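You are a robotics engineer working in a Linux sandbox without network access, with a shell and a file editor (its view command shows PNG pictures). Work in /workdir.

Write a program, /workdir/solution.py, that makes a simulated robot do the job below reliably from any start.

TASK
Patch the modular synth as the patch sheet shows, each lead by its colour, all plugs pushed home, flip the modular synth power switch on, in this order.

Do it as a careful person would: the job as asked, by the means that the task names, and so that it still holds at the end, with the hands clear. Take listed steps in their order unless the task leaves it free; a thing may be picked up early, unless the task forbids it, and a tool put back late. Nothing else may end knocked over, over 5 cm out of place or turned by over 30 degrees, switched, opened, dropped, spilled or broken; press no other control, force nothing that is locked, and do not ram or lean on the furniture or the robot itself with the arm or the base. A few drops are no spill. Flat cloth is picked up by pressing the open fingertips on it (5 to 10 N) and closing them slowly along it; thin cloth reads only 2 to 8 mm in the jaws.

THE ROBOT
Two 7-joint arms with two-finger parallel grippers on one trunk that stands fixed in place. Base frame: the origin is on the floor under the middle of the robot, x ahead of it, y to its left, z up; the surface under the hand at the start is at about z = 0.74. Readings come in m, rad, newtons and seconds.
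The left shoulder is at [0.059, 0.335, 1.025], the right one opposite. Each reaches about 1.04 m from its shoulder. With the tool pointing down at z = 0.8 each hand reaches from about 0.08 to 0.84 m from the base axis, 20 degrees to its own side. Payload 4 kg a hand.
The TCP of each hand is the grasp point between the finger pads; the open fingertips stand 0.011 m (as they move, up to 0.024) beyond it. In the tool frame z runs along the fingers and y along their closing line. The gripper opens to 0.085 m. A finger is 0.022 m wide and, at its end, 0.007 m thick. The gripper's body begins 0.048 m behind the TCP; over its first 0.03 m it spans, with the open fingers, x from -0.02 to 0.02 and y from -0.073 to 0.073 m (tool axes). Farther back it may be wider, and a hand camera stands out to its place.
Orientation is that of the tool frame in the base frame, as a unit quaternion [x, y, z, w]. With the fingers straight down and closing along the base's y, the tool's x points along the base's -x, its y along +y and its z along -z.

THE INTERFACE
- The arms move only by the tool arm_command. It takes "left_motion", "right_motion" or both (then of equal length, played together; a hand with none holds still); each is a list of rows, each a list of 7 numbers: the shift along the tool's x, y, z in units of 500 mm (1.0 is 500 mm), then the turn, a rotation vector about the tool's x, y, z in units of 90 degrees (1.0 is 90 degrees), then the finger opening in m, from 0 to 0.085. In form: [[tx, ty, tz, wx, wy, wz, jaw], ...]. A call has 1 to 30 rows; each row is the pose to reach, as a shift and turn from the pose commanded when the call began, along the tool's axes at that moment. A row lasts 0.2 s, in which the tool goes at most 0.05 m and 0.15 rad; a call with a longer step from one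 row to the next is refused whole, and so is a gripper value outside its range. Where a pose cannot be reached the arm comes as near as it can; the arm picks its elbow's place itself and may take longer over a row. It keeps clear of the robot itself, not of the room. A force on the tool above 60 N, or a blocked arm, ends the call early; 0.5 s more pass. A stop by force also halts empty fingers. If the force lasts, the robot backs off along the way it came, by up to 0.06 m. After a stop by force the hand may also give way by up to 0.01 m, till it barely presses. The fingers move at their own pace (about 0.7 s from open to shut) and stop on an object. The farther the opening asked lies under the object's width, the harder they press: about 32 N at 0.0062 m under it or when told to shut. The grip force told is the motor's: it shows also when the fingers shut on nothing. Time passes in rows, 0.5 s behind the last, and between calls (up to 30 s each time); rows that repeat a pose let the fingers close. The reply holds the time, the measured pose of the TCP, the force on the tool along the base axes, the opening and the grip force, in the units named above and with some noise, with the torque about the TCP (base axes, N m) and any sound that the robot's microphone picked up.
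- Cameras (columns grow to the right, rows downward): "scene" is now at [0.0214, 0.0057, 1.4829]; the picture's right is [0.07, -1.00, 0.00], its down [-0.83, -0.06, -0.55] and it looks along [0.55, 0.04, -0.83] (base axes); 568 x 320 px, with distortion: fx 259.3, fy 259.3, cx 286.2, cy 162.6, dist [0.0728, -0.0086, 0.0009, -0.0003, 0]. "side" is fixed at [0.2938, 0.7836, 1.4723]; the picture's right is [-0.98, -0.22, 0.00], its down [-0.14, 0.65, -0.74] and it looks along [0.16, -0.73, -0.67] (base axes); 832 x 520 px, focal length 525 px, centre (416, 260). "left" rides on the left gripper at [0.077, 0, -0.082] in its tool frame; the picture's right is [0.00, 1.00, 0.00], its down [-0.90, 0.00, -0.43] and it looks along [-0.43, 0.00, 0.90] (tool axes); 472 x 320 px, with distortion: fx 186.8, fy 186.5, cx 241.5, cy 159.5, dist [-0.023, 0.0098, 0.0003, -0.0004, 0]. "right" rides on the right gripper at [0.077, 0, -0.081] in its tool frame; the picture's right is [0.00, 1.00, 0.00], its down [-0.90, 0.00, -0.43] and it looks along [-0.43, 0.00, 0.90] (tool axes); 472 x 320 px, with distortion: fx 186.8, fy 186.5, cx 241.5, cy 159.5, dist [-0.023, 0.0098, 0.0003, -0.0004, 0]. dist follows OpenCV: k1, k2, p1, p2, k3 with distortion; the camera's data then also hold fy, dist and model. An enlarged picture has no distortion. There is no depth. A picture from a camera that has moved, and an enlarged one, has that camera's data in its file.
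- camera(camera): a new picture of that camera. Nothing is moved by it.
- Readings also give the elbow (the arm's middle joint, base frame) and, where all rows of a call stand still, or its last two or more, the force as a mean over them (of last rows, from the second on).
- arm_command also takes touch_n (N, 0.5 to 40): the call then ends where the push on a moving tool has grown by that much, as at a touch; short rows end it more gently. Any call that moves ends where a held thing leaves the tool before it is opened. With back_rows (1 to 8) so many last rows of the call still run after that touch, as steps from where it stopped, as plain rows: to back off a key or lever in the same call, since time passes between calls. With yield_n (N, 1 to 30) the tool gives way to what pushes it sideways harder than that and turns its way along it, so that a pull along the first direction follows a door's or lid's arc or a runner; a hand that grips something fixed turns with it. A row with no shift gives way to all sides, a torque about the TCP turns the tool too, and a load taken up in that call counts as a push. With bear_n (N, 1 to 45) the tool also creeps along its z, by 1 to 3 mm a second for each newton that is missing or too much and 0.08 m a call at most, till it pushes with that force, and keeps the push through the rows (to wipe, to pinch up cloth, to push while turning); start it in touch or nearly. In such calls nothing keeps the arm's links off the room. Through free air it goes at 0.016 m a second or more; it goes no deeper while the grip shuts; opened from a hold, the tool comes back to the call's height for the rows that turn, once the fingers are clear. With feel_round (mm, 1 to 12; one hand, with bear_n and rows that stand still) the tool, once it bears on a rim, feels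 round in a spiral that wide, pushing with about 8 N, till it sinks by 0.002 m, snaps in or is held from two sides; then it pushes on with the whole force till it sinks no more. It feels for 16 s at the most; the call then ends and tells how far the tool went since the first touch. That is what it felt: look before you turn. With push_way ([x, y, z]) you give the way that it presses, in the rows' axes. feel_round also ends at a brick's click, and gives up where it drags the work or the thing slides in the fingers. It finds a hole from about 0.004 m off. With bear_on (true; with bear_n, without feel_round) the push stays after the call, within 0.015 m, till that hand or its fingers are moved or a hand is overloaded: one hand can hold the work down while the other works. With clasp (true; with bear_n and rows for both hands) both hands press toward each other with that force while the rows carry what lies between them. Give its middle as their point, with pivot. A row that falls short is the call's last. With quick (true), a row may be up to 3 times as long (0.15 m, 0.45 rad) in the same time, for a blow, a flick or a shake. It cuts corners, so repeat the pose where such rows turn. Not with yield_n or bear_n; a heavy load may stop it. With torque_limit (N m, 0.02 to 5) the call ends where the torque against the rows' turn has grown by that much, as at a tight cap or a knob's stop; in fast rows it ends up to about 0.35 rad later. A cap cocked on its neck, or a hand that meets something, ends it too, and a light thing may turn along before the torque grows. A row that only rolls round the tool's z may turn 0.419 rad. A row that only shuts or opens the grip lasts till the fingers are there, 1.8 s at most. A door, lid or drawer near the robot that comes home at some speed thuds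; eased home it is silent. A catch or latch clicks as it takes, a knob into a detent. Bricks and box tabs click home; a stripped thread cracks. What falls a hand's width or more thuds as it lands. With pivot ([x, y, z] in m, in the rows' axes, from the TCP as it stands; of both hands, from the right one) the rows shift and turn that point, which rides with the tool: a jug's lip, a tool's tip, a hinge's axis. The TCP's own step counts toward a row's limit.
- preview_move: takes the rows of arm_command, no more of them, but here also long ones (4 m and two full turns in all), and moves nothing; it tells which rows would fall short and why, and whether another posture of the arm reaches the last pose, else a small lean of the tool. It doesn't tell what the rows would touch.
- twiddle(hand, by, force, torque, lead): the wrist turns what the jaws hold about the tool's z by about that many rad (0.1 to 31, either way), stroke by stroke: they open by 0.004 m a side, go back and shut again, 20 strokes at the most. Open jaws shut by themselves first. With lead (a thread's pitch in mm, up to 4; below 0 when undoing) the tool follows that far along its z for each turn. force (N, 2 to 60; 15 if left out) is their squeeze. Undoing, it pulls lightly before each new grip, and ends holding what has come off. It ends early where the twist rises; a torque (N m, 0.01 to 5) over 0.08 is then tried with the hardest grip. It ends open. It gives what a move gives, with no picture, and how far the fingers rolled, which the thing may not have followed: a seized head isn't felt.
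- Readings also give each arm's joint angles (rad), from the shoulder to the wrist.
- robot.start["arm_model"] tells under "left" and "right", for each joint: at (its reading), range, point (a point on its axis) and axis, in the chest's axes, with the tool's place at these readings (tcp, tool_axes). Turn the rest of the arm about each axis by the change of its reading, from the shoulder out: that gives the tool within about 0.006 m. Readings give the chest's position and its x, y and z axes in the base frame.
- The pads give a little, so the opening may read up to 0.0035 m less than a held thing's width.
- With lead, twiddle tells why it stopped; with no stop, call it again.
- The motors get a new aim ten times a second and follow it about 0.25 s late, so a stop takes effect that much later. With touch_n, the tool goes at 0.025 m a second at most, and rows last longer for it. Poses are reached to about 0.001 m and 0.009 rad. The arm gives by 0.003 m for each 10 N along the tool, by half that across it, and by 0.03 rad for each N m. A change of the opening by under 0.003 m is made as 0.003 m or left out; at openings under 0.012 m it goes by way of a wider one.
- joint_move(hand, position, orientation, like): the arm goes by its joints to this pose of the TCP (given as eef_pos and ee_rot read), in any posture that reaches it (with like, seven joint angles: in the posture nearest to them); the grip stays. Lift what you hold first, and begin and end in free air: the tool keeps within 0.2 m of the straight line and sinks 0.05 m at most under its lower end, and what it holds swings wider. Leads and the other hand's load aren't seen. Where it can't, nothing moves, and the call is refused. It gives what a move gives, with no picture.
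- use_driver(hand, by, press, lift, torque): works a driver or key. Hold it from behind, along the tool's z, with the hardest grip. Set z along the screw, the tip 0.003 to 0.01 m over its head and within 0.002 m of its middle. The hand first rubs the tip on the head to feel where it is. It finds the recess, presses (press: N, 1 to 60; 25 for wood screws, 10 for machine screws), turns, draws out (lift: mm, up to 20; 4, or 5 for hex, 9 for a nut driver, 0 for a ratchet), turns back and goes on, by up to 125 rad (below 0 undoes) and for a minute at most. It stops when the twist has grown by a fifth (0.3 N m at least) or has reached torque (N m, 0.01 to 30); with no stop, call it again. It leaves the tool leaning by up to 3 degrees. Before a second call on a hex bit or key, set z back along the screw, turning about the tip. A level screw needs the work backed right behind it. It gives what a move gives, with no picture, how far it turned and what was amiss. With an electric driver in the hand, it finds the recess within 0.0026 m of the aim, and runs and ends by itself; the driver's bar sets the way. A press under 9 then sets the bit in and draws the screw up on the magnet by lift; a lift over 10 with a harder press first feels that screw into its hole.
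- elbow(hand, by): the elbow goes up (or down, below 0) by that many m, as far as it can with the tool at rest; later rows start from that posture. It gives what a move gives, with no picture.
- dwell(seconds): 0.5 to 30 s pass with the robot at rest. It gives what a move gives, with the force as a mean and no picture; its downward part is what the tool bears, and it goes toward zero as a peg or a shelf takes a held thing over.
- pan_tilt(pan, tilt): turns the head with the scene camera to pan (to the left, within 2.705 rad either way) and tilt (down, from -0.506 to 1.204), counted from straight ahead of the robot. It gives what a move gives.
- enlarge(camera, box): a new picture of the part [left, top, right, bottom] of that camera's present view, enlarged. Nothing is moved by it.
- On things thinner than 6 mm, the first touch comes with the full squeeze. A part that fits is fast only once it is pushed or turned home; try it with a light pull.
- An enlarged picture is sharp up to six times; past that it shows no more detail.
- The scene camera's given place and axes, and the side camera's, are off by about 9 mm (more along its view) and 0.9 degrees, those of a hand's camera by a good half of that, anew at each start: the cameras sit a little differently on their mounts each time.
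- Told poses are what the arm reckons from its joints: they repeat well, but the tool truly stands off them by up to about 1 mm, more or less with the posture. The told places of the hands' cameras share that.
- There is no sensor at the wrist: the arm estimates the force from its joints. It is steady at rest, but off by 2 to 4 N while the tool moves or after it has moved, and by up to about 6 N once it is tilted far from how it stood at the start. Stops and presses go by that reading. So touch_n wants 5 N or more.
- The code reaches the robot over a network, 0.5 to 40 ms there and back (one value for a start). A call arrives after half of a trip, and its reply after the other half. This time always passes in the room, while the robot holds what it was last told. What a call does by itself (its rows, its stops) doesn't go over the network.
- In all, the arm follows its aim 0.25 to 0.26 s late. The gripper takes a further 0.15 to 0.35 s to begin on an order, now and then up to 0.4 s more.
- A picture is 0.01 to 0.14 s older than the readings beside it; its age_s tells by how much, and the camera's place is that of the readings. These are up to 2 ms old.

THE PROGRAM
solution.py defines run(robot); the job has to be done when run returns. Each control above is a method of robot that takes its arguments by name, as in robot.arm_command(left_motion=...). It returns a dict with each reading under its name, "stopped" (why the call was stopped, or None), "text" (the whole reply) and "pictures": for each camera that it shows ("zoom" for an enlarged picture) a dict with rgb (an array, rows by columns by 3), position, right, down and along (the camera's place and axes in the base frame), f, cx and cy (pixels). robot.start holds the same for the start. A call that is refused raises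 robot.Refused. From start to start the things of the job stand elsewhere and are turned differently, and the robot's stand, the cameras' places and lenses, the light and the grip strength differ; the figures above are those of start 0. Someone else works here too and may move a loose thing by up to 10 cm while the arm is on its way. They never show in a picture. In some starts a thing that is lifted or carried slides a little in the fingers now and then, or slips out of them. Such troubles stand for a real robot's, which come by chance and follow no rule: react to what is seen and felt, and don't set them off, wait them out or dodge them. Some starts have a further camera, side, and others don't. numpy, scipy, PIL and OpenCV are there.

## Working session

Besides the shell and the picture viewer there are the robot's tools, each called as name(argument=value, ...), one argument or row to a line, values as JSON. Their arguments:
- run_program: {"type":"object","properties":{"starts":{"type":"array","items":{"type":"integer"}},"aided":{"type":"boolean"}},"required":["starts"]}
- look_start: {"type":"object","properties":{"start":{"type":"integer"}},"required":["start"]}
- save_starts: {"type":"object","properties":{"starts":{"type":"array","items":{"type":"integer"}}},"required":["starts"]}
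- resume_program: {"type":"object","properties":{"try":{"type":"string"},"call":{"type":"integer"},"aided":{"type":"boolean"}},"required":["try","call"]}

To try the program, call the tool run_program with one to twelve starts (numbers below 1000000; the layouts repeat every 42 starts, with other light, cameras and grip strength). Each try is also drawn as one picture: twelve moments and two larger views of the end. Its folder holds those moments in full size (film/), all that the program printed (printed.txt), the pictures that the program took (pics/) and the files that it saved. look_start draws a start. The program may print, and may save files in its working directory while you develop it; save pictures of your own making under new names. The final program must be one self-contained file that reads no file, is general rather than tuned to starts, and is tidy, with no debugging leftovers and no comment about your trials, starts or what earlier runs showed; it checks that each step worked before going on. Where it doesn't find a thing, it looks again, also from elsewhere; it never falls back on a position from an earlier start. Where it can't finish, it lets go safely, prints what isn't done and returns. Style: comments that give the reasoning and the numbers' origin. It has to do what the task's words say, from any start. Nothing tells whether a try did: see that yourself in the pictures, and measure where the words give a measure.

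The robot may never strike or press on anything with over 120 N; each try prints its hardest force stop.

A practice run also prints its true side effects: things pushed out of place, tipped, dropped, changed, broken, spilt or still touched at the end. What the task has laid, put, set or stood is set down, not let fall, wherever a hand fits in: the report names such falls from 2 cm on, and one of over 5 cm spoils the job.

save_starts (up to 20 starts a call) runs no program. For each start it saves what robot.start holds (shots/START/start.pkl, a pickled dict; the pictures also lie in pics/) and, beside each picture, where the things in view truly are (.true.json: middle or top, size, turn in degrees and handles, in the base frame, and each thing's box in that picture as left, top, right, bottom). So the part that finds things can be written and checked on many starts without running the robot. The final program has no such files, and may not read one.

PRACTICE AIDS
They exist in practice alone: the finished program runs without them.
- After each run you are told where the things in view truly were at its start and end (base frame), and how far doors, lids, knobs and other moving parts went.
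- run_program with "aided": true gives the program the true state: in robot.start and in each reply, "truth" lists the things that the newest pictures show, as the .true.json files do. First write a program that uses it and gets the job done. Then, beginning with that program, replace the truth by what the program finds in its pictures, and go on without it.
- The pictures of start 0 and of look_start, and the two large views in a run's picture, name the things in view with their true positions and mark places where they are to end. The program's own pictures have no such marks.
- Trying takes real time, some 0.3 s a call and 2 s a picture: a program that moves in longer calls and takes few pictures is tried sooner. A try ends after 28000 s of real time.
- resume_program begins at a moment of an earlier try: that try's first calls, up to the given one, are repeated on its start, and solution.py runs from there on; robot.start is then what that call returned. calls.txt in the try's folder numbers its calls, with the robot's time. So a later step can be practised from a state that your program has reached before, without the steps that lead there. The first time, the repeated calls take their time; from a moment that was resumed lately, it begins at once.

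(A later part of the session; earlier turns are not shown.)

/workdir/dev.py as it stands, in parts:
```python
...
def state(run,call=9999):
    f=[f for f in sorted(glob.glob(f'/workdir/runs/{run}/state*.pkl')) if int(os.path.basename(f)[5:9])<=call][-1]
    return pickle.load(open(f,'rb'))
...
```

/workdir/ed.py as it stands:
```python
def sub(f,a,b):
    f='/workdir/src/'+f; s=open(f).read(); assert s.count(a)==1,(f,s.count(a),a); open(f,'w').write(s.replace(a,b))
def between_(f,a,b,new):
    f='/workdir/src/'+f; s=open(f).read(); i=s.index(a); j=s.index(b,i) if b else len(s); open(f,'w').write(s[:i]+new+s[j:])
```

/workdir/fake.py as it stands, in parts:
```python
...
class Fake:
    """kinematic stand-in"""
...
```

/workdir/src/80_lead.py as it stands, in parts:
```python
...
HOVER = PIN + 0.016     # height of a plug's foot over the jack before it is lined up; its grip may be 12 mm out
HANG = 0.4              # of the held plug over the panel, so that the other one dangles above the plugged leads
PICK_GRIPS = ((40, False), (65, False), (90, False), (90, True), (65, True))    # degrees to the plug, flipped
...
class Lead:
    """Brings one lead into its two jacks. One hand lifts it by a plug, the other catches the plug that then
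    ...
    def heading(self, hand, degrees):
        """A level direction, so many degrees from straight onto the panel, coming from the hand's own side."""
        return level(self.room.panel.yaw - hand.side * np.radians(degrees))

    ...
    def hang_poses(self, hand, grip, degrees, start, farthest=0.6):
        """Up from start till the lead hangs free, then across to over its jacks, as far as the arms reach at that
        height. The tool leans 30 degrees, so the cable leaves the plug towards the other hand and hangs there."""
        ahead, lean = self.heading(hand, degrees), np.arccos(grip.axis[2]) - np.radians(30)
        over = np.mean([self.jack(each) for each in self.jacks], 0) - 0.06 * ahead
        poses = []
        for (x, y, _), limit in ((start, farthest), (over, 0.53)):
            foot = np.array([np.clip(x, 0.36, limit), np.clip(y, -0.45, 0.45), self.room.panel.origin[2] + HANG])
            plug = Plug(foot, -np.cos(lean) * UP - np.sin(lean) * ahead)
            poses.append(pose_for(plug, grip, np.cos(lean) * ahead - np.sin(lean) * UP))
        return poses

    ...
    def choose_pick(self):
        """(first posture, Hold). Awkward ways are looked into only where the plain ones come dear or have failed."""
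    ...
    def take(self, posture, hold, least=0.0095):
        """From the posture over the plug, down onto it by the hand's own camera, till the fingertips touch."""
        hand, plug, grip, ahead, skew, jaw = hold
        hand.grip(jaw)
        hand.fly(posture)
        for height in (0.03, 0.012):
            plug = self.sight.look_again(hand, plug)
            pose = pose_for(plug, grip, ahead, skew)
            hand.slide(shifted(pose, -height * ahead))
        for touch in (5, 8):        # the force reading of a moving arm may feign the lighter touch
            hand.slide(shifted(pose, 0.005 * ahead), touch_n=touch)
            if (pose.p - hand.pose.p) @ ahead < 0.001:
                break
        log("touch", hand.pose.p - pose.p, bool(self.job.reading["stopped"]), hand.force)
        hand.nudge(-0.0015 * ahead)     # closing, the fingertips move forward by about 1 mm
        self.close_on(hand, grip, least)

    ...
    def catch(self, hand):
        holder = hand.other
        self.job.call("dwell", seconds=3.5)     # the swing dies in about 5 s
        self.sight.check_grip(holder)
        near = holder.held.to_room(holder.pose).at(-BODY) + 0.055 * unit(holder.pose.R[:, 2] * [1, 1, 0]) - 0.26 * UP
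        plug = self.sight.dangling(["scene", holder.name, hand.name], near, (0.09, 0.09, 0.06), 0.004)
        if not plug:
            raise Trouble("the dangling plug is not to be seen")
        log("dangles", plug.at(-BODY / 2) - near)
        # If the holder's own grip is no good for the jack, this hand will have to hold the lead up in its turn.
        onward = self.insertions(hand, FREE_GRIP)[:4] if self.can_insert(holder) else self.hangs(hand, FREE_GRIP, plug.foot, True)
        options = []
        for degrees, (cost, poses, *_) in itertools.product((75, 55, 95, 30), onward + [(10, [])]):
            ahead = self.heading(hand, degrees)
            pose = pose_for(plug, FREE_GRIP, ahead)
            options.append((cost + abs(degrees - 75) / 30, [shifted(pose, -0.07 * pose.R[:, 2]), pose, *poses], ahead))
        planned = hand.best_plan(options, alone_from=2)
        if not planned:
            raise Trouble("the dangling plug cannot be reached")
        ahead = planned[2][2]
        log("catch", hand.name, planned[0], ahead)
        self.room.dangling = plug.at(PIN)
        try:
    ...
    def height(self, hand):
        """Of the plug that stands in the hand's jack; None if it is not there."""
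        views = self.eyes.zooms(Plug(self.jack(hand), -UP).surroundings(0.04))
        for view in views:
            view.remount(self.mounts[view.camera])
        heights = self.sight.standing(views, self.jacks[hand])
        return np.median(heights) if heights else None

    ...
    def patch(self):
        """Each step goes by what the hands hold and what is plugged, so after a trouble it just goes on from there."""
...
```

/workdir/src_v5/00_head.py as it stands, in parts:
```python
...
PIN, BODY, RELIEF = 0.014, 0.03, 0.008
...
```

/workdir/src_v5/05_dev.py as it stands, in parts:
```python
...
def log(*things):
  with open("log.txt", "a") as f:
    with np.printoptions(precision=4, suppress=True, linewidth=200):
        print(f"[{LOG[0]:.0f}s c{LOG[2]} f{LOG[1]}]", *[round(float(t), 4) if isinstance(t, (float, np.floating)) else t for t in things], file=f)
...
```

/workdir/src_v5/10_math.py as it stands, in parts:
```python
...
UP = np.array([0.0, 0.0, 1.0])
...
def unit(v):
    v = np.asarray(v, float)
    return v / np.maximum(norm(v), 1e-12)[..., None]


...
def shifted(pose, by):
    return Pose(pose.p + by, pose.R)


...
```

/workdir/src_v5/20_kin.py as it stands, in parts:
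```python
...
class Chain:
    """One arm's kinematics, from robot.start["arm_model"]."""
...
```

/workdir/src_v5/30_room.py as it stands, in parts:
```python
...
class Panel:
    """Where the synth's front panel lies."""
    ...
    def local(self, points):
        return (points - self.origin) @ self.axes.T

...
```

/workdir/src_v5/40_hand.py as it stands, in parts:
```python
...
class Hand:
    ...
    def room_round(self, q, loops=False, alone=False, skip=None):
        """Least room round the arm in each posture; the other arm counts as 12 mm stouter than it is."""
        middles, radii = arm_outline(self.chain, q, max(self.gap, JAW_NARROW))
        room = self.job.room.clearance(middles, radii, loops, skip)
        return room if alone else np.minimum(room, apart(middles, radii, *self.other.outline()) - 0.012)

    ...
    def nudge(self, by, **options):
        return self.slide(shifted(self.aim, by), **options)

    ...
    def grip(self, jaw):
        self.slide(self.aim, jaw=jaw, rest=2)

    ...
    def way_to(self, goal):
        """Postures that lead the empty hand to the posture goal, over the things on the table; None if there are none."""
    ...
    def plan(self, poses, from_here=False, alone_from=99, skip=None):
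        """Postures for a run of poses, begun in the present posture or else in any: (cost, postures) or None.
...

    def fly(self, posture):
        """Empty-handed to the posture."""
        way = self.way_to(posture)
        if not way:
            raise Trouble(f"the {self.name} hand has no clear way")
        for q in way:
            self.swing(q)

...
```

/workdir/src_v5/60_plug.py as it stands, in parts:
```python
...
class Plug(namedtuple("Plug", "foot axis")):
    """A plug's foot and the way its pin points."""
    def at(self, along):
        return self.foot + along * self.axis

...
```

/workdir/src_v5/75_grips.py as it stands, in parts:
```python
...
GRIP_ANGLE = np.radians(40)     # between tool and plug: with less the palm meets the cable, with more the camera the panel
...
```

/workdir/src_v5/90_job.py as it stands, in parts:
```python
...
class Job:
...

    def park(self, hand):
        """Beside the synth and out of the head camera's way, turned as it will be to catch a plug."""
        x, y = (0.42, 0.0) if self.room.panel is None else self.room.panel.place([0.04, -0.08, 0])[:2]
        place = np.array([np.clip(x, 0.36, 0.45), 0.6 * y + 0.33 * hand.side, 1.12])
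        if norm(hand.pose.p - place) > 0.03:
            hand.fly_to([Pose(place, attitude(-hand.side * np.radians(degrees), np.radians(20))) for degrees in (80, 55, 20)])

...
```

```bash
cd /workdir; export OMP_NUM_THREADS=1; python - <<'E'
from ed import *
sub('80_lead.py','HANG = 0.4              # of the held plug over the panel, so that the other one dangles above the plugged leads',
'''LOOP = 0.165            # how high a plugged lead may arch over the panel: its plug and nearly half its cable
HANG = LOOP + 0.227     # of a held plug that points straight down, so that the other one dangles above those loops''')
sub('80_lead.py','''        height. The tool leans 30 degrees, so the cable leaves the plug towards the other hand and hangs there."""
        ahead, lean = self.heading(hand, degrees), np.arccos(grip.axis[2]) - np.radians(30)
''','''        height. The plug leans by 10 degrees or more, so the cable leaves it towards the other hand and hangs there;
        the more it leans, the less cable its arch takes up, some 45 mm a radian."""
        ahead, lean = self.heading(hand, degrees), 0.8 * (np.arccos(grip.axis[2]) - GRIP_ANGLE) + np.radians(10)
''')
sub('80_lead.py','self.room.panel.origin[2] + HANG])','self.room.panel.origin[2] + HANG + 0.045 * lean])')
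sub('80_lead.py','''        log("dangles", plug.at(-BODY / 2) - near)
''','''        log("dangles", plug.at(-BODY / 2) - near)
        # Lower down the fingers would pinch a plugged lead's loop along with the plug, and pull that lead out.
        lift = (LOOP - self.room.panel.local(plug.foot)[2]) * UP
        if lift[2] > 0.008 and self.room.plugged and holder.plan([shifted(holder.pose, lift)], from_here=True):
            holder.nudge(lift, step=0.005)
            plug = Plug(plug.foot + lift, plug.axis)
''')
E
for r in 197 203; do grep -v push runs/052_start$r/log.txt | grep -B4 -A1 "no clear way" | cut -c1-220; done; ls runs/052_start203/state* | head -50 | xargs -n1 basename | tr '\n' ' '
```

```text
[802s c685 f70] loose [(0.79, 0.05, array([0.3687, 0.4304, 0.7462])), (0.87, 0.0, array([0.3841, 0.0683, 0.7462]))]
[802s c685 f70] pick left 4.0988 Plug(foot=array([0.3841, 0.0683, 0.7462]), axis=array([ 0.0212, -0.9998, -0.0003])) Plug(foot=array([0.0068, 0.    , 0.0385]), axis=array([0.6428, 0.    , 0.766 ])) [-0.      0.0003 -1.  
[802s c686 f70] snag {'yellow': 0.0, 'green': 0.0, 'blue': 0.0, 'red': 0.0, 'purple': 0.0, 'orange': 0.0, 'pink': 0.0}
[802s c687 f70] snag {'yellow': 0.0, 'green': 0.0, 'blue': 0.0, 'red': 0.0, 'purple': 0.0, 'orange': 0.02, 'pink': 0.0}
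[807s c688 f70] TROUBLE the left hand has no clear way
[812s c691 f70] synth ['scene'] [0.1136 0.0544 0.0236] 0.0003 0.974
[260s c197 f10] loose [(0.78, 0.0, array([ 0.2738, -0.013 ,  0.7462])), (0.8, 0.0, array([ 0.288 , -0.3763,  0.7462])), (0.71, 0.0, array([ 0.2738, -0.0128,  0.7462]))]
[260s c197 f10] pick left 6.0454 Plug(foot=array([ 0.2738, -0.013 ,  0.7462]), axis=array([-0.0297,  0.9996, -0.0001])) Plug(foot=array([0.0068, 0.    , 0.0385]), axis=array([0.6428, 0.    , 0.766 ])) [ 0.     -0.0001 -1
[260s c198 f10] snag {'yellow': 0.0, 'green': 0.0, 'blue': 0.0, 'red': 0.0, 'purple': 0.0, 'orange': 0.0, 'pink': 0.0}
[260s c199 f10] snag {'yellow': 0.0, 'green': 0.0, 'blue': 0.0, 'red': 0.0, 'purple': 0.0, 'orange': 0.0, 'pink': 0.0}
[264s c200 f10] TROUBLE the left hand has no clear way
[269s c203 f10] synth ['scene'] [-0.05    0.0921 -0.0085] 0.0 1.0
--
[269s c221 f13] loose [(0.78, 0.0, array([ 0.2738, -0.013 ,  0.7462])), (0.8, 0.0, array([ 0.2881, -0.3764,  0.7462])), (0.71, 0.0, array([ 0.2738, -0.0128,  0.7462]))]
[269s c221 f13] pick left 6.0261 Plug(foot=array([ 0.2738, -0.013 ,  0.7462]), axis=array([-0.0277,  0.9996, -0.0001])) Plug(foot=array([0.0068, 0.    , 0.0385]), axis=array([0.6428, 0.    , 0.766 ])) [ 0.     -0.0001 -1
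[269s c222 f13] snag {'yellow': 0.0, 'green': 0.0, 'blue': 0.0, 'red': 0.0, 'purple': 0.0, 'orange': 0.0, 'pink': 0.0}
[269s c223 f13] snag {'yellow': 0.0, 'green': 0.0, 'blue': 0.0, 'red': 0.0, 'purple': 0.0, 'orange': 0.0, 'pink': 0.0}
[278s c224 f13] TROUBLE the left hand has no clear way
[284s c227 f13] synth ['scene'] [ 0.0029  0.0018 -0.0072] -0.0 1.0
--
[284s c245 f16] loose [(0.78, 0.0, array([ 0.2738, -0.0131,  0.7462])), (0.81, 0.0, array([ 0.2881, -0.3764,  0.7462])), (0.71, 0.0, array([ 0.2738, -0.0128,  0.7462]))]
[284s c245 f16] pick left 6.1635 Plug(foot=array([ 0.2738, -0.0131,  0.7462]), axis=array([-0.0285,  0.9996, -0.0003])) Plug(foot=array([0.0068, 0.    , 0.0385]), axis=array([0.6428, 0.    , 0.766 ])) [ 0.     -0.0003 -1
[284s c246 f16] snag {'yellow': 0.0, 'green': 0.0, 'blue': 0.0, 'red': 0.0, 'purple': 0.0, 'orange': 0.0, 'pink': 0.0}
[284s c247 f16] snag {'yellow': 0.0, 'green': 0.0, 'blue': 0.0, 'red': 0.0, 'purple': 0.0, 'orange': 0.0, 'pink': 0.0}
[294s c248 f16] TROUBLE the left hand has no clear way
[300s c251 f16] synth ['scene'] [ 0.0037  0.0016 -0.0066] 0.0 1.0
state0038_prepared.pkl state0061_held.pkl state0087_green.pkl state0113_green.pkl state0121_hung.pkl state0139_green.pkl state0150_insert1.pkl state0165_green.pkl state0168_insert2.pkl state0186_blue.pkl state0203_blue.pkl state0227_blue.pkl state0251_blue.pkl state0285_blue.pkl state0292_hung.pkl state0308_blue.pkl state0318_insert1.pkl state0338_blue.pkl state0342_insert2.pkl state0360_purple.pkl state0386_purple.pkl state0392_hung.pkl state0408_purple.pkl state0418_insert1.pkl state0434_purple.pkl state0439_insert2.pkl state0461_red.pkl state0485_red.pkl state0492_hung.pkl state0508_red.pkl state0519_insert1.pkl state0537_red.pkl state0541_insert2.pkl state0560_pink.pkl state0584_pink.pkl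 state0591_hung.pkl state0607_pink.pkl state0619_insert1.pkl state0635_pink.pkl state0639_insert2.pkl state0658_orange.pkl state0684_orange.pkl state0691_hung.pkl state0707_orange.pkl state0718_insert1.pkl state0734_orange.pkl state0738_insert2.pkl state0757_yellow.pkl state0782_yellow.pkl state0786_hung.pkl 
```

```bash
cd /workdir; export OMP_NUM_THREADS=1; cat t53.py | head -40; cat > t64.py <<'E'
from fake import *
import dev
def resumed(run,call):
    st=state(run,call); F=Fake(0); F.start=dict(F.start,**st['reading']); F.r=dict(F.start)
    F.C={n:Chain(F.start['arm_model'][n],np.array(F.start['chest position']),np.array(F.start['chest axes'])) for n in('left','right')}
    j=Job(F); j.room.panel=Panel(*st['panel']); j.room.sheet=st['sheet']; j.room.plugged=st['plugged']; j.patch=st['patch']
    return F,j
if __name__=='__main__':
  for run,call,plug in(('052_start203',203,Plug(np.array([ 0.2738, -0.013 ,  0.7462]),unit([-0.0277,  0.9996, -0.0001]))),('052_start197',691,Plug(np.array([0.3841, 0.0683, 0.7462]),unit([ 0.0212, -0.9998, -0.0003])))):
    F,j=resumed(run,call)
    for h in j.hands.values(): j.park(h)
    c='blue' if '203' in run else 'yellow'
    L=Lead(j,c,j.patch[c]); L.sight.find_loose=lambda:[(0,plug)]
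    q,hold=L.choose_pick(); h=hold.hand
    print(h.name,q,h.q,'room',h.room_round(q[None]),h.room_round(q[None],alone=True),h.room_round(q[None],loops=True,alone=True),[h.way_to(q) is not None for _ in range(3)])
E
python t64.py 2>&1 | cut -c1-250
```

```text
from fake import *
import re,glob
from t51 import D
Snag.find=lambda s:['pink']
G=Snag.free.__globals__
def setup(s):
    d,tail,ang=D[s]
    l=[l for l in open(f'runs/024_start{s}/log.txt')]
    N=lambda t:[float(x) for x in re.findall(r'-?\d+\.\d*(?:e[-+]?\d+)?',t)]
    c=N([x for x in l if 'corner' in x][0]); corner=np.array(c[:3]); along=np.array(c[3:6]); p=N([x for x in l if 'calibrated' in x][0])
    F=Fake(s); j=Job(F); j.room.panel=Panel(p[:3],p[3]); yaw=np.arctan2(along[0],-along[1])
    foot=corner+.2085*along+.009*level(yaw); foot[2]=j.room.table+.005; j.room.sheet=(foot,sheet_axes(yaw))
    if s in (3,8,38): j.room.sheet=pickle.load(open(glob.glob(f'runs/035_start{s}/state*prepared.pkl')[0],'rb'))['sheet']
    j.clear_hands(); j.patch={'pink':[(4,2),(5,0)]}
    S=Snag(j); S.crossing=S.corner-d*S.out
    ax=-np.cos(np.radians(ang))*S.out+np.sin(np.radians(ang))*S.front
    P={-1:Plug(S.crossing+(tail+BODY)*ax+.0036*UP,ax),1:Plug(S.crossing-(.29-tail+BODY)*ax+.0036*UP,-ax)}
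    O={3:([0.8681,0.2683,0.7452],[0.3454,0.9385,0]),38:([0.727,0.3831,.746],[0.1022,0.9948,0]),8:([0.7853,0.2993,.745],[0.19,0.9818,0])}
    if s in O: P[1]=Plug(*map(np.array,O[s]))
    j.room.berth=0
    S.plug_near=lambda h,n,w:(P[w],'pink')
    return F,j,S
def take(self,posture,hold):
    hand=hold.hand; hand.fly(posture); hand.slide(pose_for(hold.plug,hold.grip,hold.ahead,hold.skew)); hand.grip(.011); hand.held=hold.grip
Lead.take=take
Hand.check_hold=lambda s:None
G['EMPTY']=-1
G['log']=lambda *a:print(*[np.round(x,3) if isinstance(x,(float,np.ndarray)) else (np.round(x.foot,3),np.round(x.axis,2)) if isinstance(x,Plug) else x for x in a]) if a[0] in('anchor','draw','TROUBLE','pinch') else None
G['checkpoint']=lambda *a:None
Eyes.zoom=lambda *a:None
import time
for s in map(int,sys.argv[1:] if __name__=="__main__" else []):
    F,j,S=setup(s); print('==',s); t=time.time()
    print(j.attempt(S.free),time.time()-t)
[0s c0 f0] pick left 6.1326 Plug(foot=array([ 0.2738, -0.013 ,  0.7462]), axis=array([-0.0277,  0.9996, -0.0001])) Plug(foot=array([0.0068, 0.    , 0.0385]), axis=array([0.6428, 0.    , 0.766 ])) [ 0.     -0.0001 -1.    ] 0 0.022
left [ 1.2234  1.1178  0.0002  0.9656 -2.885  -1.8946  0.2934] [-1.651  0.377 -1.567  1.606  0.026  1.506 -1.655] room [0.0093] [0.0478] [0.0322] [False, False, False]
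[0s c0 f0] pick left 4.1105 Plug(foot=array([0.3841, 0.0683, 0.7462]), axis=array([ 0.0212, -0.9998, -0.0003])) Plug(foot=array([0.0068, 0.    , 0.0385]), axis=array([0.6428, 0.    , 0.766 ])) [-0.      0.0003 -1.    ] 0 0.022
left [-2.5116 -0.9302 -2.0672  2.2624  1.6818 -1.6849 -0.1803] [ 1.988 -0.895  1.143  1.506 -2.512 -1.679  0.695] room [0.0626] [0.0626] [0.0175] [True, True, True]
```

```bash
cd /workdir; python - <<'E'
from ed import *
sub('40_hand.py','''    def fly(self, posture):
        """Empty-handed to the posture."""
        way = self.way_to(posture)
''','''    def fly(self, posture, other_idle=False):
        """Empty-handed to the posture. An idle other hand is sent further aside if need be."""
        way = self.way_to(posture)
        if not way and other_idle:
            self.job.park(self.other, 0.46)
            way = self.way_to(posture)
''')
sub('90_job.py','def park(self, hand):','def park(self, hand, aside=0.33):')
sub('90_job.py','0.6 * y + 0.33 * hand.side','0.6 * y + aside * hand.side')
sub('80_lead.py','''        hand.grip(jaw)
        hand.fly(posture)
''','''        hand.grip(jaw)
        hand.fly(posture, other_idle=True)
''')
E
cat v/85_P.py; cat xcommon.py x18.py x19.py; cat t51.py | head -20
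```

```text
# ---------------------------------------------------------------- a lead under the sheet's stand

class Snag:
    """The sheet's stand may be set down on a lead, which is then pinched between its board and its base plate with
    10 to 20 N of friction, while the stand itself slides at 2 N and would be tipped over by lifting the lead.
    Pulled by one end, the cable only runs through that seam as through an eyelet. So the holder keeps the inner plug
    at the stand's corner and stops the board's edge with the same fingers, and the puller draws the outer plug away:
    the cable then works sideways along the seam and out at the corner."""

    def __init__(self, job):
        self.job, self.room = job, job.room
        self.lead = self.crossing = None
        foot, axes = self.room.sheet
        self.up, self.front = axes[1], unit(axes[2] * [1, 1, 0])
        for self.puller in job.hands.values():
            self.holder, self.out = self.puller.other, -self.puller.side * axes[0]
            self.corner = foot + SHEET[0] / 2 * self.out - 0.003 * UP       # at a lying cable's height
            self.way = unit(self.out - 0.04 * self.front)                   # of the pull: just clear of the seam
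            self.colours = self.find()
            if self.colours:
                break

    def find(self):
        """The colours that go in under the board's front and come out behind its corner. A thin cable's blurred
        edges pass for the neighbouring colour too; its plug will settle that."""
        behind = self.corner + np.linspace(0.012, 0.022, 6)[:, None, None] * self.out - np.arange(0.004, 0.1, 0.001)[:, None] * self.front
        before = self.corner + np.linspace(0.002, 0.007, 6)[:, None, None] * self.front - np.arange(0, 0.2, 0.001)[:, None] * self.out
        view = self.job.eyes.zoom("scene", np.concatenate([behind, before], 1).reshape(-1, 3))
        log("snag", {c: round(float(min(view.sample(spots, view.masks[c]).max(1).mean() for spots in (behind, before))), 2) for c in self.job.patch})
        colours = [colour for colour in self.job.patch
                   if all(view.sample(spots, view.masks[colour]).max(1).mean() > 0.6 for spots in (behind, before))]
        if colours:
            inside = np.max([view.sample(before, view.masks[colour]) for colour in colours], (0, 1))
            self.crossing = before[0, (inside > 0.8 * inside.max()).argmax()]
            log("crossing", colours, norm(self.crossing - self.corner))
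        return colours

    def plug_near(self, hand, near, way):
        """(plug, colour) of the plug that lies that way from the corner; near the board it may show only to the hand's camera."""
        for camera in ("scene", hand.name):
            if camera != "scene":
                hand.fly_to([self.job.eyes.facing(hand, near, attitude(-hand.side * np.radians(turn), np.radians(tilt)), 0.3)
                             for turn in (20, 0, 40) for tilt in (45, 60, 30)])
            found = [(score, plug, colour) for colour in self.colours
                     for score, _, plug in Sight(self.job, colour).on_table(camera, [self.room.panel.local(near)[:2]])
                     if way * (plug.foot - self.corner) @ self.out > 0 > way * (plug.foot - self.corner) @ self.front]
            if found:
                return max(found, key=lambda item: item[0])[1:]
        raise Trouble("a plug of the lead under the stand is not to be seen")

    def tail(self, plug):
        """The cable it takes from the crossing to a plug; it leaves the plug straight for a finger's width."""
        return norm(plug.at(-BODY - 2 * PAD) - self.crossing) + 2 * PAD

    def in_line(self, grip, way, length, pitch=0.0, roll=0.0):
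        """The pose that holds a plug just over the table, so much cable that way from the crossing."""
        axis = np.cos(pitch) * way - np.sin(pitch) * UP
        plug = Plug(self.crossing + length * way + (0.012 + 0.03 * pitch) * UP + BODY * axis, axis)
        return pose_for(plug, grip, -np.cos(roll) * UP - np.sin(roll) * self.front)

    def grips(self, hand, plug, on_body=False):
        """Shut on the cable, the pads bear on the plug's shoulder; from the body itself they slide off at 24 N."""
        return self.lead.holds(hand, plug, True, PICK_GRIPS + ((115, False), (115, True)), 0.002 if on_body else BODY + 0.001)

    # -- planning

    def stops(self):
        """Options (cost, poses) for the holder's fingers to reach 20 mm past the board's edge. They come round it high and
        wide, where there is room, and end low: there they stand near the line of the pull and the stand does not swing round."""
        options = []
        for turn, tilt, side in itertools.product((0, 15, 30, 45), (45, 55, 35, 65), (1, -1)):
            axes = attitude(np.arctan2(self.front[1], self.front[0]) + self.puller.side * np.radians(turn), -np.radians(tilt)) * [side, side, 1]
            pose = Pose(self.corner + 0.036 * self.up + 0.015 * self.out - (fingertip(0) - 0.02) * axes[:, 2], axes)
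            wide = shifted(pose, 0.02 * self.up + 0.012 * self.out)
            poses = [shifted(wide, -0.04 * axes[:, 2]), wide, shifted(pose, 0.02 * self.up), pose]
            planned = self.holder.plan(poses[:2], alone_from=0, skip="sheet")
            if planned and len(self.holder.chain.postures(pose)):
                options.append((turn / 6 + 0.3 * planned[0], poses))
        return options

    def anchors(self, inner):
        """Options (cost, poses, Hold, stop, cable lacking) to take the inner plug to a stop, its cable leaving towards the front."""
        options = []
        for (cost, come, hold), (more, stop) in itertools.product(self.grips(self.holder, inner), self.stops()):
            plug = hold.grip.to_room(stop[-1])
            if plug.axis @ self.front < -0.3 and plug.at(PIN)[2] > self.room.table + 0.006:
                inside = np.clip(self.tail(inner) - 0.12, 0, 0.1)
                stop = [Pose(self.crossing - inside * self.out + 0.04 * self.front + 0.05 * UP, stop[0].R)] + stop
                lacking = max(self.tail(hold.grip.to_room(pose)) for pose in stop) + 0.005 - self.tail(inner)
                options.append((cost + more, come + [shifted(come[1], 0.012 * UP)] + stop[:3], hold, stop, lacking))
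        return options

    def pulls(self, outer, stop):
        """Options (cost, poses, Hold) to swing the outer plug into the line of the seam, and draw it till the cable is straight."""
        holder = hand_outline(np.array([pose.p for pose in stop]), np.array([pose.R for pose in stop]), 0.003)
        lengths = (self.tail(outer) - np.clip(self.tail(outer) / 12, 0.004, 0.015), norm(self.crossing - self.corner) + CABLE + 0.015)
        options = []
        for on_body in (False, True):
            for (cost, come, hold), pitch, roll in itertools.product(self.grips(self.puller, outer, on_body), (0, 0.3, 0.6, 0.9), (0, 0.3, 0.6)):
                poses = [self.in_line(hold.grip, self.way, length, pitch, roll) for length in lengths]
                middles, radii = hand_outline(poses[0].p[None], poses[0].R[None], 2 * PLUG_RADIUS)
                room = apart(*holder, middles[0], radii).min()
                if room > -0.002 and all(len(self.puller.chain.postures(pose)) for pose in poses):
                    options.append((cost + 5 * on_body + 4 * pitch + 2 * roll + 200 * max(0, 0.025 - room),
                                    come + [shifted(come[1], 0.012 * UP)] + poses, hold))
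        return options

    # -- doing it

    def haul(self, hand, way, far_enough):
        """In steps of 12 mm and with 33 N at most, then take the load off. Tells whether it got far enough."""
        unloaded = hand.force
        for _ in range(35):
            moved = hand.nudge(0.012 * way, step=0.004, rest=2)
            done = far_enough()
            log("pull", round((unloaded - hand.force) @ way, 1), hand.gap, hand.other.force @ np.array([self.out, self.front, UP]).T, done)
            if done or not moved or (unloaded - hand.force) @ way > 33:
                break
        self.job.eyes.zoom("scene", lattice(self.corner, (0.1, 0.25, 0.02), 0.02))  #DEV
        self.job.eyes.look(hand.other.name)  #DEV
        hand.nudge(-0.0015 * max((unloaded - hand.force) @ way, 0) * way)      # the two arms give 1.5 mm a newton
        return done

    def set_down(self, hand, plug):
        options = []
        for roll in (0, 0.3, -0.3):
            pose = pose_for(Plug(np.r_[plug.foot[:2], self.room.table + PLUG_RADIUS + 0.002], plug.axis), hand.held, turns(plug.axis, roll) @ -UP)
            options.append((abs(roll), [shifted(pose, 0.02 * UP), pose]))
        planned = hand.best_plan(options, 1, from_here=True, skip="sheet")
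        if planned:
            hand.trace(planned[1])
        self.lead.let_go(hand)
        self.job.withdraw(hand)
        self.job.park(hand)

    def pay_out(self, inner, length):
        """The puller pinches the board by its edge, 20 mm deep, while the holder draws more cable through to the front."""
        hand, holder, options = self.puller, self.holder, []
        for slant, (cost, come, hold) in itertools.product(np.radians((45, 30)), self.grips(holder, inner)):
            way = np.sin(slant) * self.front - np.cos(slant) * self.out
            poses = [self.in_line(hold.grip, way, self.tail(inner) + more, roll=0.3) for more in (-0.008, length)]
            options.append((cost - 4 * slant, come + [shifted(come[1], 0.012 * UP)] + poses, hold, way))
        draw, options = holder.best_plan(options, alone_from=0, skip="sheet"), []
        if not draw:
            raise Trouble("the lead under the stand cannot be reached")
        _, poses, hold, way = draw[2]
        log("pay", length, draw[0], *hold[2:], way)
        self.lead.take(draw[1][0], hold, EMPTY)
        holder.nudge(0.012 * UP)
        holder.slide(poses[3], step=0.01)
        for tilt, side in itertools.product(np.radians((35, 50, 20)), (1, -1)):
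            ahead = -np.cos(tilt) * self.out - np.sin(tilt) * self.up
            axes = frame(ahead, side * np.cross(self.room.sheet[1][2], ahead))
            pose = Pose(self.corner + 0.045 * self.up - 0.02 * self.out - fingertip(0) * ahead, axes)
            options.append((len(options) / 4, [shifted(pose, -0.1 * ahead), shifted(pose, -0.05 * ahead)], pose))
        planned = hand.best_plan(options, skip="sheet")
        if not planned:
            raise Trouble("the stand cannot be held")
        _, postures, (_, come, pose) = planned
        hand.fly(postures[0])
        hand.grip(0.036)
        hand.slide(pose, step=0.015)
        hand.grip(0)
        log("pinch", hand.gap, hand.force, pose.R[:, 2])
        if hand.gap > EMPTY:
            self.haul(holder, way, lambda: (holder.pose.p - poses[4].p - hand.pose.p + pose.p) @ way > 0)
        hand.grip(0.036)
        hand.slide(come[0])
        self.job.withdraw(hand)
        self.job.park(hand)
        self.set_down(holder, Plug(holder.held.to_room(holder.pose).foot - 0.005 * way, way))

    def free(self):
        puller, holder = self.puller, self.holder
        self.room.berth = 0
        outer, colour = self.plug_near(puller, self.corner + 0.08 * self.out, 1)
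        self.colours, self.lead = [colour], Lead(self.job, colour, self.job.patch[colour])
        inner = self.plug_near(holder, self.crossing - 0.13 * self.out + 0.04 * self.front, -1)[0]
        log("plugs", colour, self.tail(outer), self.tail(inner))
        anchors = self.anchors(inner)
        for _ in range(6):
            anchor = holder.best_plan(anchors, alone_from=0, skip="sheet")
            pull = anchor and puller.best_plan(self.pulls(outer, anchor[2][3]), alone_from=0)
            if pull or not anchor:
                break
            anchors = [option for option in anchors if option[3][-1] is not anchor[2][3][-1]]
        if not pull:
            raise Trouble("the lead under the stand cannot be reached")
        _, poses, hold, stop, lacking = anchor[2]
        log("anchor", anchor[0], *hold[2:], stop[-1].R[:, 2], hold.grip.to_room(stop[-1]), lacking)
        log("draw", pull[0], *pull[2][2][2:], pull[2][1][3].R[:, 2], pull[2][2].grip.to_room(pull[2][1][3]).axis)
        if lacking > 0:
            return self.pay_out(inner, lacking + 0.015)
        self.lead.take(pull[1][0], pull[2][2], EMPTY)
        puller.nudge(0.012 * UP)
        puller.slide(pull[2][1][3], step=0.01)
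        self.job.survey.follow_sheet()
        moved = self.room.sheet[0] - puller.side * SHEET[0] / 2 * self.room.sheet[1][0] - 0.003 * UP - self.corner
        log("moved", moved @ np.array([self.out, self.front]).T * 1e3)
        stop = [shifted(pose, moved) for pose in stop]
        planned = holder.plan(poses[:2])
        if not planned:
            raise Trouble("the stand cannot be stopped")
        self.lead.take(anchor[1][0], hold, EMPTY)
        holder.nudge(0.012 * UP)
        planned = holder.plan(stop[:3], from_here=True, skip="sheet", alone_from=0)
        if not planned:
            raise Trouble("the stand cannot be stopped")
        holder.trace(planned[1])
        for pose in stop[3:]:
            holder.correct(pose)
        checkpoint(self.job, "held")  #DEV
        self.job.eyes.zoom("scene", lattice(self.corner, (0.1, 0.25, 0.02), 0.02))  #DEV
        self.job.eyes.look(holder.name)  #DEV

        def straight():
            ends = [hand.held.to_room(hand.pose).at(-BODY - 2 * PAD) for hand in (puller, holder)]
            log("span", norm(ends[0] - ends[1]) + 4 * PAD)
            return norm(ends[0] - ends[1]) + 4 * PAD > CABLE - 0.003

        freed = self.haul(puller, self.way, straight)
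        puller.nudge(-0.08 * self.way)
        for pose in stop[3:0:-1]:
            holder.slide(pose, step=0.015)
        # A lead that is still caught must stay within the cable's reach of the corner.
        self.set_down(puller, Plug(self.corner + 0.14 * self.out + (0.04 if freed else -0.03) * self.front, self.way))
        holder.slide(stop[0], step=0.015)
        self.set_down(holder, inner if freed else Plug(self.corner + 0.035 * self.front + BODY * inner.axis, inner.axis))
        self.job.eyes.zoom("scene", lattice(self.corner, (0.1, 0.25, 0.02), 0.02))  #DEV
def begin(robot):
    robot = Counted(robot); job = Job(robot); restore(job)
    for h in job.hands.values():
        h.aim, h.jaw, h.held = h.pose, (h.gap if h.gap > 0.015 else 0), None
        t = job.eyes.look(h.name).told
        job.eyes.on_tool[h.name] = Pose((t.p - h.pose.p) @ h.pose.R, h.pose.R.T @ t.R)
    return job, job.hands["left"], job.hands["right"]
def run(robot):
    job, L, R = begin(robot)
    job.survey.follow_sheet(); job.survey.follow_sheet()
    S = Snag(job); job.room.berth = 0
    S.crossing = S.corner - 0.003 * S.out
    S.colours = ["pink"]; S.lead = Lead(job, "pink", job.patch["pink"])
    outer = S.plug_near(L, S.corner + 0.1 * S.out, 1)[0]
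    inner = S.plug_near(R, S.corner + 0.08 * S.front, -1)[0]
    def scene(): job.eyes.zoom("scene", lattice(S.corner + 0.04 * S.out, (0.1, 0.16, 0.02), 0.02))
    def relay(plug, way, length):
        options = []
        for cost, come, hold in S.grips(L, plug, True):
            pose = S.in_line(hold.grip, way, length)
            options.append((cost, come + [shifted(come[1], 0.015 * UP), pose], hold))
        _, post, (_, poses, hold) = L.best_plan(options, skip="sheet")
        S.lead.take(post[0], hold, EMPTY)
        L.nudge(0.015 * UP)
        L.trace(L.plan([poses[3]], from_here=True, skip="sheet")[1])
        S.set_down(L, L.held.to_room(L.pose))
        scene()
    relay(outer, unit(S.out - 0.04 * S.front), CABLE - S.tail(inner) - 0.01)
    reach = S.tail(inner) - 0.012
    relay(inner, unit(S.out + 0.1 * S.front), reach)
    checkpoint(job, "laid")
    options = []
    for pitch, side in itertools.product((0.3, 0.45, 0.15), (1, -1)):
        ahead = -np.cos(pitch) * UP - np.sin(pitch) * S.out
        axes = frame(ahead, side * S.front)
        axes = np.array([np.cross(side * S.front, ahead), side * S.front, ahead]).T
        pose = Pose(S.corner + (reach - 0.025) * S.out - (fingertip(0.04) + PAD * np.tan(pitch)) * ahead, axes)
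        options.append((len(options), [shifted(pose, 0.08 * UP), shifted(pose, 0.008 * UP)], pose))
    _, post, (_, poses, pose) = L.best_plan(options, skip="sheet")
    L.grip(0.04); L.fly(post[0]); L.slide(poses[1]); job.eyes.look("left")
    L.slide(shifted(pose, -0.008 * UP), touch_n=6)
    L.nudge(0.0025 * UP); L.grip(0)
    log("both", L.gap, L.force); job.eyes.look("left")
    L.nudge(0.001 * UP)
    stop = min(S.stops(), key=lambda o: o[0])[1]
    planned = R.plan(stop[:2], skip="sheet", alone_from=0)
    R.fly(planned[1][0]); R.grip(0); R.trace(planned[1])
    for pose in stop[2:]: R.correct(pose)
    checkpoint(job, "both")
    job.eyes.look("right"); scene()
    p0 = L.pose.p
    S.haul(L, S.out, lambda: (L.pose.p - p0) @ S.out > 0.07)
def run(robot):
    job, L, R = begin(robot)
    job.survey.follow_sheet()
    Snag.find = lambda s: ["pink"]
    S = Snag(job); job.room.berth = 0
    S.crossing = S.corner - 0.003 * S.out
    def scene(): job.eyes.zoom("scene", lattice(S.corner + 0.04 * S.out, (0.1, 0.16, 0.02), 0.02))
    stop = min(S.stops(), key=lambda o: o[0])[1]
    holder = hand_outline(np.array([p.p for p in stop]), np.array([p.R for p in stop]), 0.003)
    options = []
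    for pitch, side in itertools.product((0.5, 0.7, 0.9), (1, -1)):
        ahead = -np.cos(pitch) * UP - np.sin(pitch) * S.out
        axes = np.array([np.cross(side * S.front, ahead), side * S.front, ahead]).T
        low = S.corner + 0.05 * S.out - 0.006 * S.front
        pose = Pose(low + PAD * (np.cos(pitch) * -S.out + np.sin(pitch) * UP) - fingertip(0.045) * ahead, axes)
        m, r = hand_outline(pose.p[None], pose.R[None], 0.006)
        room = apart(*holder, m[0], r).min()
        log("room", pitch, side, room)
        options.append((-100 * room + pitch, [shifted(pose, 0.08 * UP), shifted(pose, 0.008 * UP)], pose))
    _, post, (_, poses, pose) = L.best_plan(options, 1, skip="sheet")
    L.grip(0.045); L.fly(post[0]); L.slide(poses[1]); job.eyes.look("left"); scene()
    L.slide(shifted(pose, -0.008 * UP), touch_n=6)
    L.nudge(0.0028 * UP); L.grip(0)
    log("both", L.gap, L.force, pose.R[:, 2]); job.eyes.look("left")
    L.nudge(0.001 * UP + 0.004 * S.out)
    planned = R.plan(stop[:2], skip="sheet", alone_from=0)
    back = shifted(stop[0], -0.05 * S.out + 0.05 * S.front + 0.04 * UP)
    planned = R.plan([back] + stop[:2], skip="sheet", alone_from=1)
    R.fly(planned[1][0]); R.grip(0)
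    for pose in stop: log("stop", R.slide(pose, step=0.01))
    checkpoint(job, "both")
    job.eyes.look("right"); scene()
    p0 = L.pose.p
    S.haul(L, S.out, lambda: (L.pose.p - p0) @ S.out > 0.08)
from fake import *
import re
Snag.find=lambda s:[]
D={3:(.036,.23,20),8:(.015,.1,25),19:(.042,.05,30),23:(.086,.08,15),38:(.048,.22,15)}
def setup(s):
    d,tail,ang=D[s]
    l=[l for l in open(f'runs/024_start{s}/log.txt')]
    N=lambda t:[float(x) for x in re.findall(r'-?\d+\.\d*(?:e[-+]?\d+)?',t)]
    c=N([x for x in l if 'corner' in x][0]); corner=np.array(c[:3]); along=np.array(c[3:6]); p=N([x for x in l if 'calibrated' in x][0])
    F=Fake(s); j=Job(F); j.room.panel=Panel(p[:3],p[3]); yaw=np.arctan2(along[0],-along[1])
    foot=corner+.2085*along+.009*level(yaw); foot[2]=j.room.table+.005; j.room.sheet=(foot,sheet_axes(yaw))
    j.clear_hands()
    S=Snag(j); h=S.hand=j.hands['left']; corner,out,front=S.seam(h); S.crossing=corner-d*out; S.lead=Lead(j,'pink',[(4,2),(5,0)])
    ax=-np.cos(np.radians(ang))*out+np.sin(np.radians(ang))*front
    return F,j,S,Plug(S.crossing+(tail+BODY)*ax+.0036*UP,ax)
if __name__=='__main__':
  for s in (19,23,8):
    F,j,S,plug=setup(s); d,tail,ang=D[s]; L,R=j.hands.values(); corner,out,front=S.seam(L)
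    stops=[]
    for turn,tilt,roll in itertools.product((0,-30,-60,-90),(0,15,30,45),(0,90,-90,180)):
```

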